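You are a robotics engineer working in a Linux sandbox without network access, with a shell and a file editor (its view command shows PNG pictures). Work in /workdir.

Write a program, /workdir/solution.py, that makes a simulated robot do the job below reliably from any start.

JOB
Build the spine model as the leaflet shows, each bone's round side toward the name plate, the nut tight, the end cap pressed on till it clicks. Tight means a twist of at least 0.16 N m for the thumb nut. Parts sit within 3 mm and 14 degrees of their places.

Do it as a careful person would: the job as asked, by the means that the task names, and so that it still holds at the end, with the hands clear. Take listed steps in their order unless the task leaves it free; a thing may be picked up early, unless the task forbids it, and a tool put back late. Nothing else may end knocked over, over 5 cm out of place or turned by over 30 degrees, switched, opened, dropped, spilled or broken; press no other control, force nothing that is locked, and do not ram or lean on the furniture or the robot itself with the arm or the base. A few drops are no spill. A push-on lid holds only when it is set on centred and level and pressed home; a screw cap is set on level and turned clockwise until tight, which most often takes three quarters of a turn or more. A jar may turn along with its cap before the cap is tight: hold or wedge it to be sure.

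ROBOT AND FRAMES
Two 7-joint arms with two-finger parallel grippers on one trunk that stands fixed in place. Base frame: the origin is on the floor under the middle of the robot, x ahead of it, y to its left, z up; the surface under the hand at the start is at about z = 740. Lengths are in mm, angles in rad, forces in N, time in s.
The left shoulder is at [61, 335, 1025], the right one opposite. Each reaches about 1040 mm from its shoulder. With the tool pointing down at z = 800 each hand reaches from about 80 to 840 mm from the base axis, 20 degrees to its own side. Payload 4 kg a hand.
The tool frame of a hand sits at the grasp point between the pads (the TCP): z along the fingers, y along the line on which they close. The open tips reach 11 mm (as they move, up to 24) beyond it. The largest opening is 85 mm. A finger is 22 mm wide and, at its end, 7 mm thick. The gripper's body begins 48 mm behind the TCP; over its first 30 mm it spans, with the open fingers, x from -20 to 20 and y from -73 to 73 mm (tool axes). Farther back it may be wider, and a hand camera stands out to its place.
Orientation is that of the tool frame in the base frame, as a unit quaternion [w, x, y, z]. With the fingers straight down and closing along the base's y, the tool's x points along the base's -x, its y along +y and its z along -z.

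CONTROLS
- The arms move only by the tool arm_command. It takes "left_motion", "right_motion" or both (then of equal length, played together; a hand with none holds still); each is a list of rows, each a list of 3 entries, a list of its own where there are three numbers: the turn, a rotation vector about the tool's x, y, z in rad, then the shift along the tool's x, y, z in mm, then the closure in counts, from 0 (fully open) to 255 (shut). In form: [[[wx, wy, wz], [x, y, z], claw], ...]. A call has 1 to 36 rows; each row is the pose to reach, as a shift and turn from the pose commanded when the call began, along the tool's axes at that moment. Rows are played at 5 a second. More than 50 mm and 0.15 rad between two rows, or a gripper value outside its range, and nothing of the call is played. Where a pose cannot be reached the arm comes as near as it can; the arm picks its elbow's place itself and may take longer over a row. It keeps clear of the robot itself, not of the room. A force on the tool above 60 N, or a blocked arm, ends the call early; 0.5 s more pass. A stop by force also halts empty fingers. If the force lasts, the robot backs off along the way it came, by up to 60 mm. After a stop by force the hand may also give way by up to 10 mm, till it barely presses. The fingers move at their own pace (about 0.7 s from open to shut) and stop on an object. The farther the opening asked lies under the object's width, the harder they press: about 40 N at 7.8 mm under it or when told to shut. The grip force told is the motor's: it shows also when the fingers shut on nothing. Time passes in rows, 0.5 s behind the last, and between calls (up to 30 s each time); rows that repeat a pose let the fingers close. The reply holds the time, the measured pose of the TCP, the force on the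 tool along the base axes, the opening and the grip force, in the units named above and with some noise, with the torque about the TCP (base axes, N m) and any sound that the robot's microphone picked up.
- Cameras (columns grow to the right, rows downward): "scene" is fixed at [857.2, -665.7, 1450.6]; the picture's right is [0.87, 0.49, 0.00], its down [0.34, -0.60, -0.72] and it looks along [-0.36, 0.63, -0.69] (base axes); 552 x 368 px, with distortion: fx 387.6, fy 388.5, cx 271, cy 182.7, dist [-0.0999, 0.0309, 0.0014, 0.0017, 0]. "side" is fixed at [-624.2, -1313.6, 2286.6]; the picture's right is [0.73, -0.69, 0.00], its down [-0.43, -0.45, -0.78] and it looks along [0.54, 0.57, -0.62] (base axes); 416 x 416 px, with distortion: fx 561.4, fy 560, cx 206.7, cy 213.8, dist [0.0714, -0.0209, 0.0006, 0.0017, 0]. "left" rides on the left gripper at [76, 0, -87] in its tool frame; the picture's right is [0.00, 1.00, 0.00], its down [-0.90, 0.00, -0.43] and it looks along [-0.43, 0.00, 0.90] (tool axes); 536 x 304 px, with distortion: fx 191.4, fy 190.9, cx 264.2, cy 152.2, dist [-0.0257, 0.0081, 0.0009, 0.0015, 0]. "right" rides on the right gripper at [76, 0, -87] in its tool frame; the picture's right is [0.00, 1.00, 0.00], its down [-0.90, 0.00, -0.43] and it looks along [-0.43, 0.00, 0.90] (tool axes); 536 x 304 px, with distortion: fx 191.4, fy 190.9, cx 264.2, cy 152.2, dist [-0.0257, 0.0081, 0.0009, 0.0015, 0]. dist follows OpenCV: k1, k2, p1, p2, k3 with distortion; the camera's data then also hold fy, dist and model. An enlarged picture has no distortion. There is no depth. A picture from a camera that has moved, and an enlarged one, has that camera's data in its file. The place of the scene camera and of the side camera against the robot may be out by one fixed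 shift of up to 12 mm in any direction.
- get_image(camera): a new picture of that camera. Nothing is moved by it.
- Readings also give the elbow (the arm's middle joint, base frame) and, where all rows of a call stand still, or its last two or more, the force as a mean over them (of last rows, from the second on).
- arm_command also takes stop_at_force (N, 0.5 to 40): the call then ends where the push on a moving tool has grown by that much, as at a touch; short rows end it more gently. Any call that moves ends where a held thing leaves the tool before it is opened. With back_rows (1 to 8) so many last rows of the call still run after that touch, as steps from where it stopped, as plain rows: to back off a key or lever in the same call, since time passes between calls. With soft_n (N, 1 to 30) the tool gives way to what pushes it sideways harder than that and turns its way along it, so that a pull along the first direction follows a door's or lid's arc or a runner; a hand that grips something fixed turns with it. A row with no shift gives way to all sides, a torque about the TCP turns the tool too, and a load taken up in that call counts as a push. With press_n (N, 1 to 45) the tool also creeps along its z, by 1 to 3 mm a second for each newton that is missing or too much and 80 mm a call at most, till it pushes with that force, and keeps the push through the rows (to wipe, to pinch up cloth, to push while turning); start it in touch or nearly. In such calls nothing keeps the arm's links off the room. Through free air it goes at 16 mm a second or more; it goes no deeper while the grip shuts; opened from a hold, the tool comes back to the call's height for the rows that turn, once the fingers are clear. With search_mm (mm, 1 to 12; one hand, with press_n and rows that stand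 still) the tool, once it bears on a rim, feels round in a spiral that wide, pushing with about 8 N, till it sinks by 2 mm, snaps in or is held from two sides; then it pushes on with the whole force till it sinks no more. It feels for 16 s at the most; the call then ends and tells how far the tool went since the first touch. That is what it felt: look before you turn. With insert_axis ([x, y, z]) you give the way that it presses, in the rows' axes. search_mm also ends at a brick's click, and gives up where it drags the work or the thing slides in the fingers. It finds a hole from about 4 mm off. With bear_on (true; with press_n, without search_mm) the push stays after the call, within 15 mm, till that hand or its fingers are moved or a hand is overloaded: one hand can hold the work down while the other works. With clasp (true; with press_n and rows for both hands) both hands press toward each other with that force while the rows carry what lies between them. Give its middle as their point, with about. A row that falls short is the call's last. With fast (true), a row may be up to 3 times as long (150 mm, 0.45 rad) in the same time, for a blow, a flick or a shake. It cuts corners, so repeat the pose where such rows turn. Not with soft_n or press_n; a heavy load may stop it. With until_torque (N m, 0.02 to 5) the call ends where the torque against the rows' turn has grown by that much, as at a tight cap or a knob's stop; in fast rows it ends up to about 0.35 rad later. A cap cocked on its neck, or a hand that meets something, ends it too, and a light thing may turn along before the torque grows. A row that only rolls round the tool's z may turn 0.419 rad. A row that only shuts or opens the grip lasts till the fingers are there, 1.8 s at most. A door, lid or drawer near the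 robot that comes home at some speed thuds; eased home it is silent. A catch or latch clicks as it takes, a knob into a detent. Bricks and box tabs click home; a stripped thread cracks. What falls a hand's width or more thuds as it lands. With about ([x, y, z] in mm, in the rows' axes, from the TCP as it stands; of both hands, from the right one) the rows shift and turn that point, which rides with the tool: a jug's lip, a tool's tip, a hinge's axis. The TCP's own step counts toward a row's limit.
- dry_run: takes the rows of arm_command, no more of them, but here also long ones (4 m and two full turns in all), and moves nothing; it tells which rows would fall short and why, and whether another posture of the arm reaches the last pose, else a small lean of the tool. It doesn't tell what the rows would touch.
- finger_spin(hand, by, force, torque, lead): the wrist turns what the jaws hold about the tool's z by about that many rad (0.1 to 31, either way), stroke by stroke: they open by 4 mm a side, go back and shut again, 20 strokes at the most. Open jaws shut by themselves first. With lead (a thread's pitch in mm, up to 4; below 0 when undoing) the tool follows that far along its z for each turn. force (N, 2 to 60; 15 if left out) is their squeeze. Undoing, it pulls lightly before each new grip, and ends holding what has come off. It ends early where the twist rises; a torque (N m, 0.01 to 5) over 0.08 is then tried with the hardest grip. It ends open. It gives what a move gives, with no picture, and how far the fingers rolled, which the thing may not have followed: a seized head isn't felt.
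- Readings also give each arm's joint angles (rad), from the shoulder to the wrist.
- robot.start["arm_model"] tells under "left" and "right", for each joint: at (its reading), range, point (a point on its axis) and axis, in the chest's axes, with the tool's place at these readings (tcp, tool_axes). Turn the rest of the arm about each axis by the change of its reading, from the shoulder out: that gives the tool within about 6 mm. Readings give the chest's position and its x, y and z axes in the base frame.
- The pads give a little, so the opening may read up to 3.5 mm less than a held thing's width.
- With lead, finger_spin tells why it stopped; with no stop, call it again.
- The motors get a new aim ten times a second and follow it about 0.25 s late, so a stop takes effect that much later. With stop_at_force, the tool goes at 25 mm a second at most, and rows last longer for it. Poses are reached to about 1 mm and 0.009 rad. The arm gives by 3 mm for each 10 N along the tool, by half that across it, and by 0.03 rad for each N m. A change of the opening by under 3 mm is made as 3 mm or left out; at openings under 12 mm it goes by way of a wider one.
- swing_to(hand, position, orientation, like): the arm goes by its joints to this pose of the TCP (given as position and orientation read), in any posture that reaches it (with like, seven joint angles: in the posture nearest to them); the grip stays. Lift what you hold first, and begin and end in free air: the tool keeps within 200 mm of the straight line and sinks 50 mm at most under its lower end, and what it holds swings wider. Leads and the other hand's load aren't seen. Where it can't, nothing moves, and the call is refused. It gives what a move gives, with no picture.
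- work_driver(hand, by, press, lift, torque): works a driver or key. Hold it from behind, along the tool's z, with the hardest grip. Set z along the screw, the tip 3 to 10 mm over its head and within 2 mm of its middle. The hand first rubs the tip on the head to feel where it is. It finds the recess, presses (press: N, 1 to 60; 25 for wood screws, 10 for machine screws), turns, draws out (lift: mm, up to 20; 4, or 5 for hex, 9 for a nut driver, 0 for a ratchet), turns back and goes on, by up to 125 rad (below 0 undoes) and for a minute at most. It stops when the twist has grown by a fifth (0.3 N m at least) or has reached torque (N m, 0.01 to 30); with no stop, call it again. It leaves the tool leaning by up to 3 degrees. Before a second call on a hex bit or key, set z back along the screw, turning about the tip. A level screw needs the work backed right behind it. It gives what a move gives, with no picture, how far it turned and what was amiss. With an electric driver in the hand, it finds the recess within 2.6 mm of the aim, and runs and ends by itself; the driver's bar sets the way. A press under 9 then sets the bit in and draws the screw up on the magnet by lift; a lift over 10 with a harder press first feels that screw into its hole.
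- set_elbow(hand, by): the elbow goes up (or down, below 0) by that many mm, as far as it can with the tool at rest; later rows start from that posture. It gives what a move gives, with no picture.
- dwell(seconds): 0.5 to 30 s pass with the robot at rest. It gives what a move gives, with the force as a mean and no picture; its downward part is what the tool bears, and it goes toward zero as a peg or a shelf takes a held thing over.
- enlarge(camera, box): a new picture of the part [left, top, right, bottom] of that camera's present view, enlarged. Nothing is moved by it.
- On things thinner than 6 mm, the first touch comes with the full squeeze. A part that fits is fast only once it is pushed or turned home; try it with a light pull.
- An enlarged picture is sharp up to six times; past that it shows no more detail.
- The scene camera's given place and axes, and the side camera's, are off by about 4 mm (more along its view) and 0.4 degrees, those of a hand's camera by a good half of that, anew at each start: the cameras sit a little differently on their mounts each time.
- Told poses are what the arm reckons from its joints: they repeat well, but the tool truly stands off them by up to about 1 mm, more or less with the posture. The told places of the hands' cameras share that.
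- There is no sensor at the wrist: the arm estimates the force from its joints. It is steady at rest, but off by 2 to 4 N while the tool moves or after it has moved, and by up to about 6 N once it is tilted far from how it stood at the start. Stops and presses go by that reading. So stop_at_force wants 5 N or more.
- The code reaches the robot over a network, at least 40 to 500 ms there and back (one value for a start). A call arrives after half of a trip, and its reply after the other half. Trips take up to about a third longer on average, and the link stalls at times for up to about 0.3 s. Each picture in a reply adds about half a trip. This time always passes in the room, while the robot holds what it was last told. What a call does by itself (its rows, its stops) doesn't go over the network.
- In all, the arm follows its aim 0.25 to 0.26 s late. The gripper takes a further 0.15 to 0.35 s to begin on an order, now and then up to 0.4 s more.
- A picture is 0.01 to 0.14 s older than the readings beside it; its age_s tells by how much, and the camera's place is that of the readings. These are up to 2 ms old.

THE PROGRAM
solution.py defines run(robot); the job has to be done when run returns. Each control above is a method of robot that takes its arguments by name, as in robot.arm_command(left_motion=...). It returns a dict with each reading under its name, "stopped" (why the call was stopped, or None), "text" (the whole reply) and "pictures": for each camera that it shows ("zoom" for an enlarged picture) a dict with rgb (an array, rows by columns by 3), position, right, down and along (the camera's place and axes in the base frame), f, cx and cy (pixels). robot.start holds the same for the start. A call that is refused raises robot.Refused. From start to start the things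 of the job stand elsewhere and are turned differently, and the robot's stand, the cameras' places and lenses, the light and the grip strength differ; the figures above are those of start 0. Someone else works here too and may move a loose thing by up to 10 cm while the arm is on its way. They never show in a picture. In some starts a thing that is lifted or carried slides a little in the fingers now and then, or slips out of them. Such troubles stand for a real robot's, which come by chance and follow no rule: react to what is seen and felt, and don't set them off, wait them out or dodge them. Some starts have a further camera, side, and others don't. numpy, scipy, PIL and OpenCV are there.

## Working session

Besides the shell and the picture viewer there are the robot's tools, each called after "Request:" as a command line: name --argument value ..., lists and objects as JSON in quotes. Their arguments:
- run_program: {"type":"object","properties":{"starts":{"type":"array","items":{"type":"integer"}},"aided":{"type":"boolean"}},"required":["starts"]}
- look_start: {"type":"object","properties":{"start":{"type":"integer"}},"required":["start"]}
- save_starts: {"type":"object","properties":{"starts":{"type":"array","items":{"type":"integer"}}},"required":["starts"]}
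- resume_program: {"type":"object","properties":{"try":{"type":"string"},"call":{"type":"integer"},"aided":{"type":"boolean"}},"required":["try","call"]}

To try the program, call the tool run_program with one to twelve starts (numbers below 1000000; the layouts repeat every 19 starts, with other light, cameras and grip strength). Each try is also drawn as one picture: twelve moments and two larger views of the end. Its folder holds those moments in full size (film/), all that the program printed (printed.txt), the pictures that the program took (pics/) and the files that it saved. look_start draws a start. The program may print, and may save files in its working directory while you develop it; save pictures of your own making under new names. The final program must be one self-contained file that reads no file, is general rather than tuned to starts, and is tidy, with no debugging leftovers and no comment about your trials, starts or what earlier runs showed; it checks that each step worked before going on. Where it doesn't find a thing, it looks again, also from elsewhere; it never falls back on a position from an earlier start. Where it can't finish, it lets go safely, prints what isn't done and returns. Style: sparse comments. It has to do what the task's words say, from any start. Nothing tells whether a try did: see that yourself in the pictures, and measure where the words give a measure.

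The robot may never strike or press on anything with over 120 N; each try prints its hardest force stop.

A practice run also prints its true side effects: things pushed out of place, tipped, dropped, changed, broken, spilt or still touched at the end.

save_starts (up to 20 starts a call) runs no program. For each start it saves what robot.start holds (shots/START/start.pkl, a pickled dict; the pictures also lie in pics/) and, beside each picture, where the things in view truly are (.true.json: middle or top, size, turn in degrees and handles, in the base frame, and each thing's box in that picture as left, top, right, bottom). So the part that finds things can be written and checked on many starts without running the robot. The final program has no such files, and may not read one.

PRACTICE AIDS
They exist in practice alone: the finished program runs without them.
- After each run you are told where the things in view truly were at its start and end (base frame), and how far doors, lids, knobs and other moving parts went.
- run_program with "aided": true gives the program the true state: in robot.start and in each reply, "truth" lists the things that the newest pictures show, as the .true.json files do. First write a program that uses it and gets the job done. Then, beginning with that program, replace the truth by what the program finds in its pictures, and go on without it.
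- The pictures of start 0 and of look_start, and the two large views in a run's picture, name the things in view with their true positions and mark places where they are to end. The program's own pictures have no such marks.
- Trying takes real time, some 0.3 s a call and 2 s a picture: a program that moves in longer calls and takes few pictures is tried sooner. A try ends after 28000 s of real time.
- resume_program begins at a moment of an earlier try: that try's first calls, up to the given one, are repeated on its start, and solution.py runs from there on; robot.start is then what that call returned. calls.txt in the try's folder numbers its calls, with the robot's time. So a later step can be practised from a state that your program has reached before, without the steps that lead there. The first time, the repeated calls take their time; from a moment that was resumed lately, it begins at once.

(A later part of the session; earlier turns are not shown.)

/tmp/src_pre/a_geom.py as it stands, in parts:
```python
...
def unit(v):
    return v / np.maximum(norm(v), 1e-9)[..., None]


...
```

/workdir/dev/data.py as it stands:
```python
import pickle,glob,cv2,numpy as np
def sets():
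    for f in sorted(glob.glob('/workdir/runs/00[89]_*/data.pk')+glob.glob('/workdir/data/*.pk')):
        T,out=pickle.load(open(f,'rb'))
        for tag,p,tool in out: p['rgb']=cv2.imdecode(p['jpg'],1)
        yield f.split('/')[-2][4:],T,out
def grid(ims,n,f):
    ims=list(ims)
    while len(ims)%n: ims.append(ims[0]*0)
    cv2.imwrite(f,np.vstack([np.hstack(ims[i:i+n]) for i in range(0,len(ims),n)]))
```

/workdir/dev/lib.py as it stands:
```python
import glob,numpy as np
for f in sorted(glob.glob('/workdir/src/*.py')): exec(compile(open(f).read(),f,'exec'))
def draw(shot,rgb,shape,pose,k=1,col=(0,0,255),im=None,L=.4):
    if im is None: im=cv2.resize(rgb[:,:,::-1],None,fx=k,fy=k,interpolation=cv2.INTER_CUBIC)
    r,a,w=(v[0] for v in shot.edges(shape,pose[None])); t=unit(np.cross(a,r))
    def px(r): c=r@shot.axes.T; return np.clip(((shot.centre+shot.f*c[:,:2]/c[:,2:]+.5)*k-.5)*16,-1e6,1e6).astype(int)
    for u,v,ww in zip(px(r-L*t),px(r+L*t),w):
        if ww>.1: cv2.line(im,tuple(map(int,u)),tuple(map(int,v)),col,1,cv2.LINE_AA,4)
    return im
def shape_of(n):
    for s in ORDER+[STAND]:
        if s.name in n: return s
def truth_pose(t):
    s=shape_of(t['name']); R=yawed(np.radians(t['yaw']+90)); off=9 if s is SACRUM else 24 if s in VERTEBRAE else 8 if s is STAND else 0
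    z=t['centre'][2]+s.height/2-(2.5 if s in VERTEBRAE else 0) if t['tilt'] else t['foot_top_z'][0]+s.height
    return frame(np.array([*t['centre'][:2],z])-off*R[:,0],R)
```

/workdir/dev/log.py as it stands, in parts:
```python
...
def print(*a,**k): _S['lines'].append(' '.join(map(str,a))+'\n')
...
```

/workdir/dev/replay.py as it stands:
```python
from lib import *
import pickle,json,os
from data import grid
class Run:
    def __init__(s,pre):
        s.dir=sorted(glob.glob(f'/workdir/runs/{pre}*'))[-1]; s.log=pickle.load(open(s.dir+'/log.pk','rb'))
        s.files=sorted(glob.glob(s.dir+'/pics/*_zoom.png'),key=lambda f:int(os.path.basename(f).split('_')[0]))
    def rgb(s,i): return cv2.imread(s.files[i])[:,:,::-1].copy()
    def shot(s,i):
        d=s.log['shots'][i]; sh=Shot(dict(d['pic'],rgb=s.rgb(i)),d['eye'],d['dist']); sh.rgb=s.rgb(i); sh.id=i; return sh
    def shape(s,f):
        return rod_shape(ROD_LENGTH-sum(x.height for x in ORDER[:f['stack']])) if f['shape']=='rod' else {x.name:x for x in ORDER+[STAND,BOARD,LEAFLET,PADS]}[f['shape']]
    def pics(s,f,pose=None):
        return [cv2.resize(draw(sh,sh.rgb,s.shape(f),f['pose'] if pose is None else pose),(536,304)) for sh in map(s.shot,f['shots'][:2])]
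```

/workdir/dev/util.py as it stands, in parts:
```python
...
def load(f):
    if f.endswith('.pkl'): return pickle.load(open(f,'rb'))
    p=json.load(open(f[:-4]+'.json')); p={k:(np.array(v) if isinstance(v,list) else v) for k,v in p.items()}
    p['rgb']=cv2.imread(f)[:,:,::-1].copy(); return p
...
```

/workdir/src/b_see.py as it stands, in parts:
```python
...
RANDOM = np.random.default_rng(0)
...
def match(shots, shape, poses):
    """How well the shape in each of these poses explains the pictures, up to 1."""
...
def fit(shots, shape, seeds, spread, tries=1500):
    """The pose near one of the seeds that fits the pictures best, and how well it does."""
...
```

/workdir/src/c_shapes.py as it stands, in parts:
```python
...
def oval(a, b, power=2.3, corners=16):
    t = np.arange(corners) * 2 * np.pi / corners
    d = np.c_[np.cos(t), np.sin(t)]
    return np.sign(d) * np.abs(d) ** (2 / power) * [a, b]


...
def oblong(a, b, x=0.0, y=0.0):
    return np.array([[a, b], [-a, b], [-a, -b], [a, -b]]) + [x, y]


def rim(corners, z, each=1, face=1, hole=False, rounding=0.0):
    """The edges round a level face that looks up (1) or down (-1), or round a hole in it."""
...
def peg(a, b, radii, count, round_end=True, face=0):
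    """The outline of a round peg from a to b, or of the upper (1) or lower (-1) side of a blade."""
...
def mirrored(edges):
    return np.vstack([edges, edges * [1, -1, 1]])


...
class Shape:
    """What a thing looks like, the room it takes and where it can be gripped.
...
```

View /workdir/pics/p.png

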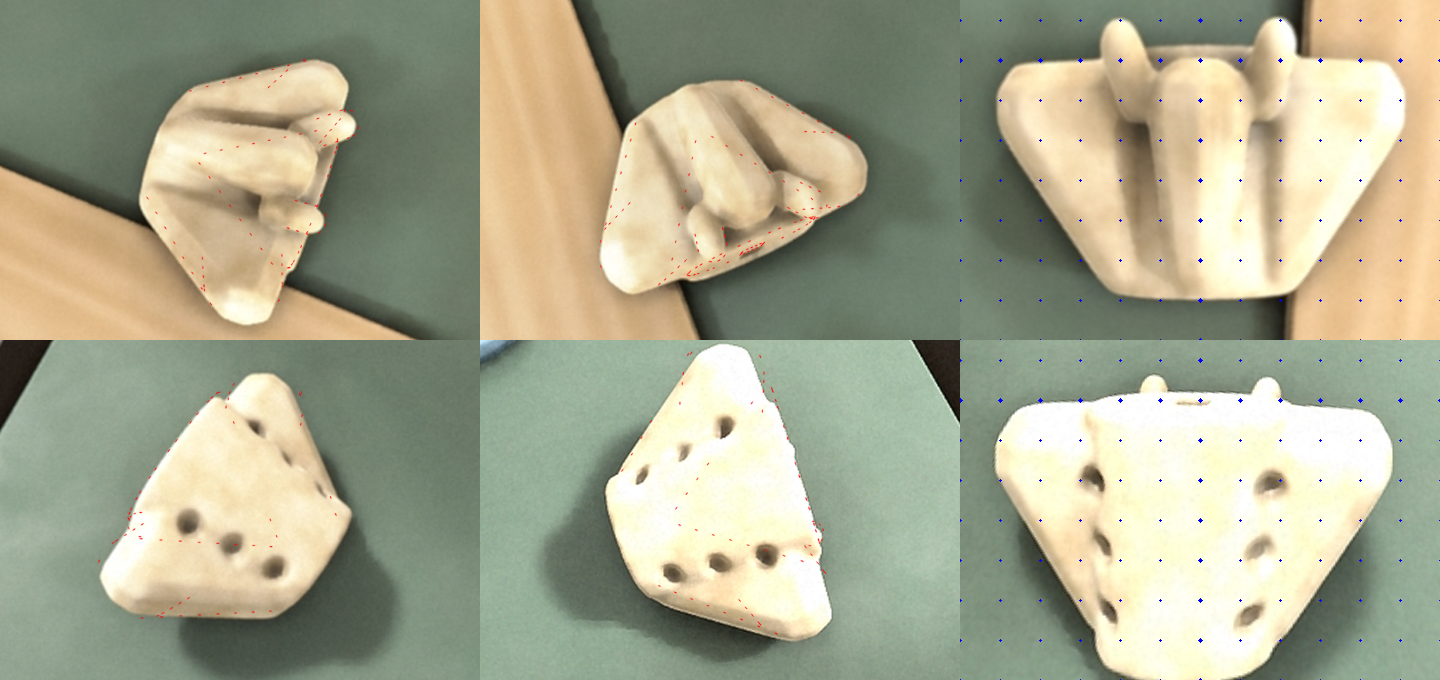

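```bash
cd /workdir; export OMP_NUM_THREADS=1 OPENBLAS_NUM_THREADS=1; cat > dev/t17.py <<'E'
from replay import *
a,b=Run('032_start74'),Run('032_start63')
def flank(a,b,r,count):
    a,b=np.array(a,float),np.array(b,float); along=unit(b-a); out=r*unit(np.cross([1,0,0],along))
    return np.array([[a+k*(b-a),along,out,[1,0,-.6],[-1,0,-.6]] for k in np.linspace(0,1,count)])
def make(p):
    x,y1,z1,y2,z2,r,fa,fb,fx,c1,cr1,c2,cr2=p
    return Shape('s',[rim(oval(18.2, 25.5), -0.7, 2), rim(oblong(4.3, 4.3), 0, 4, hole=True),
     mirrored(peg([3.7, 29, -18], [3.8, 38, -14.4], (13.8, 13.4), 4)),
     mirrored(peg([22.2, 15.2, -7.9], [28.2, 17, -2.2], (4.4, 4.4), 3)),
     mirrored(flank([x,y1,z1],[x,y2,z2],r,16)),rim(oval(fa,fb)+[fx,0],-59,2,-1),
     peg([c1,0,-20],[c2,0,-48],(cr1,cr2),6,False,face=0)],height=59.5,core=(17,32,31))
p=np.array([4,41,-17,18,-51,8,14,22,2,22,11,14,8.])
sets=[[a.shot(i) for i in (41,42,43,44)],[b.shot(i) for i in (29,30,31)]]; P=pickle.load(open('/tmp/sac.pk','rb'))
def sc(p,P): S=make(p); return sum(match(s,S,q[None])[0] for s,q in zip(sets,P))
for it in range(5):
    P=[fit(s,make(p),q,[1.5,1.5,1.5,.04,.04,.04],2000).pose for s,q in zip(sets,P)]; best=sc(p,P)
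    for k in range(500):
        q=p+RANDOM.normal(size=len(p))*(RANDOM.random(len(p))<.3)*(2.5 if it<3 else 1); v=sc(q,P)
        if v>best: p,best=q,v
    print(round(best,3),p.round(1))
S=make(p); ims=[]
for sh,q in zip(sets,P):
    print('up',q[2,:3].round(3),q[:3,3].round(1)); ims+=[cv2.resize(draw(s,s.rgb,S,q,2,L=.8)[66:-66,196:-196],(480,340)) for s in sh[:3]]
grid(ims,3,'pics/p.png'); pickle.dump(P,open('/tmp/sac2.pk','wb'))
E
dev/py dev/t17.py
```

```text
1.352 [  2.1  41.  -17.1  18.5 -51.    8.   14.   21.2  -1.6  22.7  10.3  11.7
   7.8]
1.365 [  1.7  41.1 -17.5  19.3 -49.8   8.   13.6  21.2  -2.1  22.7  10.3  10.6
   7.8]
1.375 [  1.7  41.1 -18.   20.  -49.4   8.   13.   20.3  -3.1  19.9  10.3  15.1
   6.4]
1.379 [  1.3  41.2 -18.   20.  -49.4   8.1  13.   20.3  -3.1  20.3  10.5  15.7
   6.4]
1.374 [  0.9  41.2 -18.2  20.2 -49.    8.   13.4  21.1  -3.7  20.3  10.1  16.4
   6.4]
up [ 0.998  0.044 -0.049] [ 790.3 -275.2  761.3]
up [-0.956  0.151  0.253] [ 264.7 -157.1  775.2]
```

View /workdir/pics/p.png

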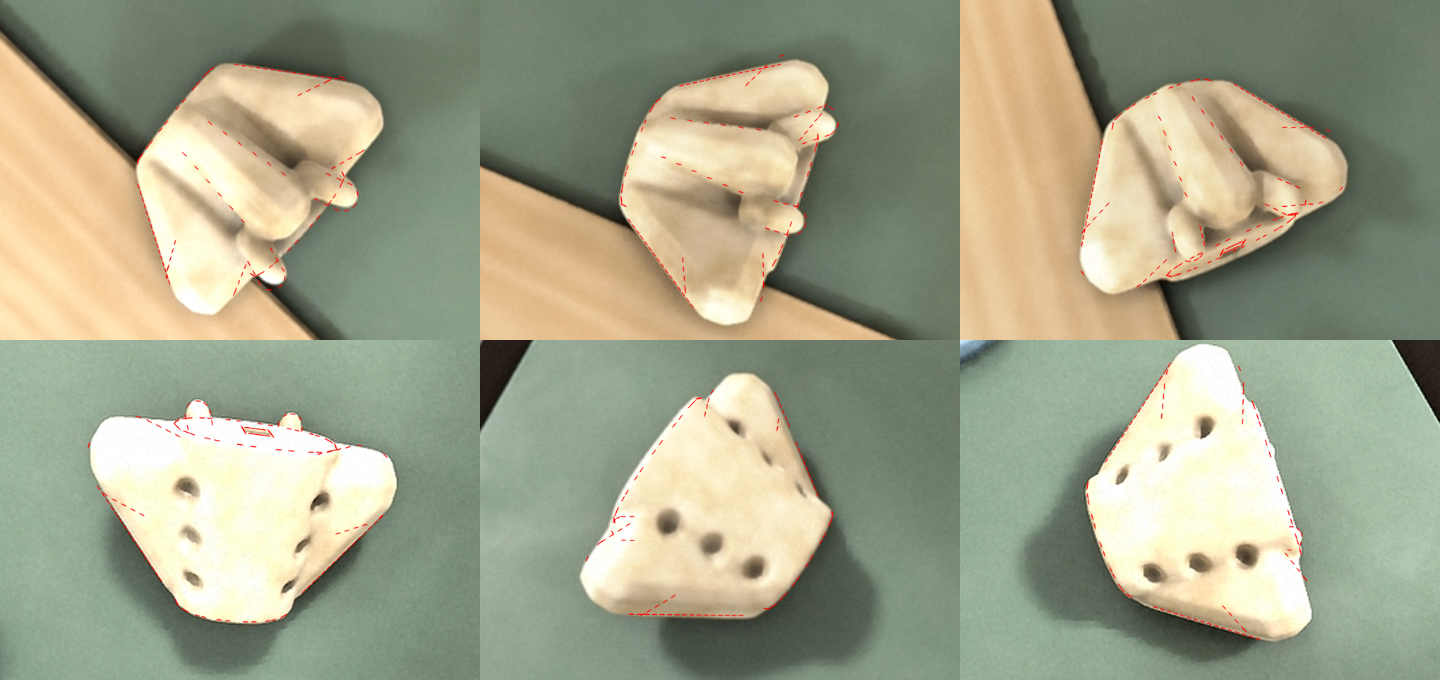

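```bash
cd /workdir && ls && wc -l src/* && cat dev/mk.sh && cat src/a_geom* src/b_see*
```

```text
bak
dev
pics
runs
shots
solution.py
src
start0
  112 src/a_geom.py
  152 src/b_see.py
  202 src/c_shapes.py
  223 src/d_arm.py
  132 src/e_plan.py
  162 src/f_scene.py
  168 src/g_grip.py
  342 src/h_job.py
 1493 total
#!/bin/bash
cd /workdir; cat src/*.py > solution.py; [ "$1" = final ] || cat dev/log.py $1 >> solution.py; python3 -m py_compile solution.py && rm -rf __pycache__
"""Builds the spine model: threads the bones and discs on the rod, then collar, nut and cap."""
from collections import namedtuple

import cv2
import numpy as np
from scipy.spatial.transform import Rotation

UP = np.array([0.0, 0.0, 1.0])
TABLE_Z = 740.0


class Trouble(Exception):
    """A step that did not work out."""


class Refusal(Trouble):
    """A call that the robot did not carry out."""


# ---------------------------------------------------------------- geometry

def rot(v):
    return Rotation.from_rotvec(v).as_matrix()


def rotvec(R):
    return Rotation.from_matrix(R).as_rotvec()


def yawed(a):
    return rot([0.0, 0.0, a])


def yaw_of(T):
    return np.arctan2(T[1, 0], T[0, 0])


def lean_of(T):
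    return np.arccos(np.clip(T[2, 2], -1, 1))


def wrap(a):
    return (a + np.pi) % (2 * np.pi) - np.pi


def norm(v):
    return np.linalg.norm(v, axis=-1)


def unit(v):
    return v / np.maximum(norm(v), 1e-9)[..., None]


def frame(p=(0, 0, 0), R=np.eye(3)):
    T = np.eye(4)
    T[:3, :3], T[:3, 3] = R, p
    return T


def turns(count):
    return np.array([frame(R=yawed(2 * np.pi * k / count)) for k in range(count)])


def inv(T):
    return np.linalg.inv(T)


def apply(T, P):
    return np.asarray(P, float) @ T[:3, :3].T + T[:3, 3]


def shifted(T, d):
    return frame(T[:3, 3] + d, T[:3, :3])


def levelled(R, up=UP):
    """These axes tipped by the shortest way till their direction up points up."""
    up = R[:3, :3] @ up
    return rot(unit(np.cross(up, UP)) * np.arccos(np.clip(up[2], -1, 1))) @ R[:3, :3]


def apart(A, B):
    return norm(A[:3, 3] - B[:3, 3]), norm(rotvec(A[:3, :3] @ B[:3, :3].T))


def slant(azimuth, tilt):
    """Tool axes that point down, leaning by tilt toward the azimuth, with the camera on top."""
    return yawed(azimuth) @ rot([0.0, -tilt, 0.0]) @ np.diag([1.0, -1.0, -1.0])


def plumb(T):
    return slant(yaw_of(T), 0)


def prism(T, half, top, rounding=0.0):
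    """An upright obstacle with a rounded rectangle as its footprint."""
    return [T[0, 3], T[1, 3], yaw_of(T), half[0], half[1], rounding, top]


def gaps(centres, radii, prisms):
    """For sets of spheres, each sphere's distance to the nearest prism."""
    x, y, yaw, hx, hy, rounding, top = np.asarray(prisms, np.float32).T
    c = centres.astype(np.float32)[..., None]
    dx, dy = c[..., 0, :] - x, c[..., 1, :] - y
    u = np.abs(dx * np.cos(yaw) + dy * np.sin(yaw)) - hx
    v = np.abs(dy * np.cos(yaw) - dx * np.sin(yaw)) - hy
    side = np.hypot(np.maximum(u, 0), np.maximum(v, 0)) + np.minimum(np.maximum(u, v), 0) - rounding
    over = c[..., 2, :] - top
    d = np.hypot(np.maximum(side, 0), np.maximum(over, 0)) + np.minimum(np.maximum(side, over), 0)
    return d.min(-1) - radii


# ---------------------------------------------------------------- seeing

OPPONENTS = np.array([[1 / 3, 1.5, 0], [1 / 3, -1.5, 1.5], [1 / 3, 0, -1.5]], np.float32)
RANDOM = np.random.default_rng(0)


class Fit(namedtuple("Fit", "pose score snug")):
    """A pose, how well it explains the pictures, and the share of its edges that they show."""

    @property
    def plausible(self):
        return self.score > 0.2 or self.snug > 0.45


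def blurred(image, sigma):
    return cv2.GaussianBlur(image, (0, 0), sigma)


class Shot:
    """A picture with its camera, prepared for things at about that distance."""

    def __init__(self, picture, eye, distance):
        self.eye = eye
        self.axes = np.array([picture[k] for k in ("right", "down", "along")])
        self.f, self.centre = picture["f"], np.array([picture["cx"], picture["cy"]])
        self.scale = self.f / distance
        light = blurred(picture["rgb"].astype(np.float32), 0.8) + 20
        self.light, self.colours = light @ OPPONENTS, np.log(light) @ OPPONENTS
        down, right = np.gradient(blurred(self.colours, max(0.4, 0.3 * self.scale)) * self.scale, axis=(0, 1))
        tensor = np.stack([right ** 2 - down ** 2, 2 * right * down, right ** 2 + down ** 2], 2).sum(-1)
        tensor = blurred(tensor, 0.8 * self.scale)
        self.grain = tensor[..., :2] / (tensor[..., 2:] + 0.04 ** 2)

    def sample(self, image, rays, smooth=False):
        """The image along rays from the eye, and whether they lie within it."""
        c = rays @ self.axes.T.astype(np.float32)
        uv = (self.centre + self.f * c[..., :2] / np.maximum(c[..., 2:], 1)).astype(np.float32)
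        last = np.array(image.shape[1::-1]) - 1
        inside = ((uv >= 1) & (uv < last)).all(-1)
        if smooth:
            return cv2.remap(image, uv, None, cv2.INTER_LINEAR, borderMode=cv2.BORDER_REPLICATE), inside
        uv = (uv * inside[..., None] + 0.5).astype(int)
        return image[uv[..., 1], uv[..., 0]], inside

    def edges(self, shape, poses):
        """For each pose: rays to the shape's edges, the directions across them, and how well they show."""
        R = poses[:, :3, :3].astype(np.float32)
        rays = shape.points - (self.eye - poses[:, :3, 3]).astype(np.float32)[:, None] @ R
        across = np.cross(unit(rays), shape.tangents)
        shows = norm(across) * (np.minimum(*((rays * face).sum(-1) for face in shape.faces)) <= 0)
        if shape.core:
            shows *= ~shape.hidden(rays)
        across = unit(across)
        rays += across * (np.sign((across * shape.bulges).sum(-1)) * norm(shape.bulges))[..., None]
        return rays @ R.transpose(0, 2, 1), across @ R.transpose(0, 2, 1), shows

    def outline_match(self, shape, poses):
        rays, across, shows = self.edges(shape, poses)
        grain, inside = self.sample(self.grain, rays)
        x, y = np.moveaxis(unit(across @ self.axes[:2].T), -1, 0)
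        return ((grain[..., 0] * (x * x - y * y) + grain[..., 1] * 2 * x * y) * shows * inside).sum(1) / shows.sum(1)

    def colour_match(self, shape, poses):
        rays = shape.spots @ poses[:, :3, :3].transpose(0, 2, 1) + (poses[:, :3, 3] - self.eye)[:, None]
        colours, inside = self.sample(self.colours, rays)
        off = colours - shape.colours
        weights = 1 / shape.tolerances ** 2
        light = (off * weights).sum(1) / (weights.sum(0) + len(weights) * np.array([1.5, 6, 6]))
        return (np.exp(-0.5 * ((off - light[:, None]) ** 2 * weights).sum(-1)) * inside).mean(1)

    def offsets(self, shape, pose, reach):
        """How far across each expected edge the picture's edge lies."""
        rays, across, shows = (v[0] for v in self.edges(shape, pose[None]))
        steps = np.linspace(-reach, reach, 25)
        light, inside = self.sample(self.light, rays[:, None] + steps[:, None] * across[:, None], True)
        slope = norm(np.gradient(light, steps, axis=1)) / light[:, :, :1].mean(1)
        peaks = (slope[:, 1:-1] >= slope[:, :-2]) & (slope[:, 1:-1] > slope[:, 2:])
        best = np.argmax(peaks * np.sqrt(slope[:, 1:-1]) * np.exp(-(steps[1:-1] / reach) ** 2), 1)
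        row = np.arange(len(best))
        a, b, c = (slope[row, best + k] for k in range(3))
        offset = steps[best + 1] + np.clip(0.5 * (a - c) / np.minimum(a - 2 * b + c, -1e-6), -1, 1) * reach / 12
        weight = shows * inside.all(1) * peaks[row, best] * np.minimum(b / 0.12, 1)
        return rays + self.eye, across, offset, weight, shows

    def alone(self, shape, pose):
        """How clearly a small part stands out from all that is round it, up to 1."""
        if not shape.small:
            return 1.0
        ring = apply(pose, shape.middle) + circle(shape.balls[0, 3] + 3) @ self.axes[:2]
        own, around = (self.sample(self.colours, points - self.eye)[0] for points in (apply(pose, shape.spots), ring))
        return np.mean(norm((around - np.median(own, 0)) / [0.5, 0.2, 0.25]) > 1) ** 2

    def blobs(self, size, count, shape=None):
        """Rays, each one mm down, to patches of about that size that are dark, or coloured like the shape."""
        image = -self.colours[..., 0]
        if shape:
            image = np.exp(-0.5 * norm((self.colours - shape.colours[0]) / shape.tolerances[0]) ** 2)
        contrast = blurred(image, 0.3 * size * self.scale) - blurred(image, 0.8 * size * self.scale)
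        window = np.ones((int(size * self.scale) | 1,) * 2)
        v, u = np.nonzero((contrast == cv2.dilate(contrast, window)) & (contrast > 0.06))
        order = np.argsort(-contrast[v, u])[:count]
        rays = np.c_[(np.c_[u, v][order] - self.centre) / self.f, np.ones(len(order))] @ self.axes
        return (rays / -rays[:, 2:])[rays[:, 2] < -0.3]


def match(shots, shape, poses):
    """How well the shape in each of these poses explains the pictures, up to 1."""
    total = 0
    for shot in shots:
        colour = shot.colour_match(shape, poses) if len(shape.spots) else 1
        total = total + shot.outline_match(shape, poses) * (0.3 + 0.7 * colour)
    return total / len(shots)


def scattered(poses, spread):
    noise = RANDOM.normal(size=(len(poses), 6)) * spread
    poses = poses.copy()
    poses[:, :3, :3] = rot(noise[:, 3:]) @ poses[:, :3, :3]
    poses[:, :3, 3] += noise[:, :3]
    return poses


def settle(shots, shape, pose, prior, spread):
    """Draws the pose onto the edges in the pictures; spread tells how loosely the prior holds it."""
    stiffness = (0.5 / np.maximum(spread, 1e-5)) ** 2
    finest = max(0.7, 2.0 / shots[0].scale)
    for reach in finest * np.array([2.5, 1.8, 1.3, 1, 1]):
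        seen = [shot.offsets(shape, pose, reach) for shot in shots]
        points, across, offset, weight, shows = (np.concatenate(v) for v in zip(*seen))
        J = np.hstack([across, np.cross(points - pose[:3, 3], across)])
        home = np.r_[prior[:3, 3] - pose[:3, 3], rotvec(prior[:3, :3] @ pose[:3, :3].T)]
        step = np.zeros(6)
        for _ in range(5):
            w = weight / (1 + ((offset - J @ step) / (0.3 * reach)) ** 2)
            step = np.linalg.solve(J.T @ (J * w[:, None]) + np.diag(stiffness), J.T @ (w * offset) + stiffness * home)
        pose = frame(pose[:3, 3] + step[:3], rot(step[3:]) @ pose[:3, :3])
    return pose, w.sum() / shows.sum()


def fit(shots, shape, seeds, spread, tries=1500):
    """The pose near one of the seeds that fits the pictures best, and how well it does."""
    seeds, spread = np.reshape(seeds, (-1, 4, 4)), np.array(spread, float)
    poses, origin = seeds, np.arange(len(seeds))
    for share, keep in ((1, 40), (0.5, 25), (0.3, 12), (0.15, 3)):
        picks = RANDOM.integers(len(poses), size=int(tries * max(share, 0.3)))
        poses, origin = np.vstack([poses, scattered(poses[picks], share * spread)]), np.r_[origin, origin[picks]]
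        best = np.argsort(-match(shots, shape, poses))[:keep]
        poses, origin = poses[best], origin[best]
    pose, snug = max((settle(shots, shape, p, seeds[i], spread) for p, i in zip(poses, origin)), key=lambda r: r[1])
    return Fit(pose, match(shots, shape, pose[None])[0], snug)
```

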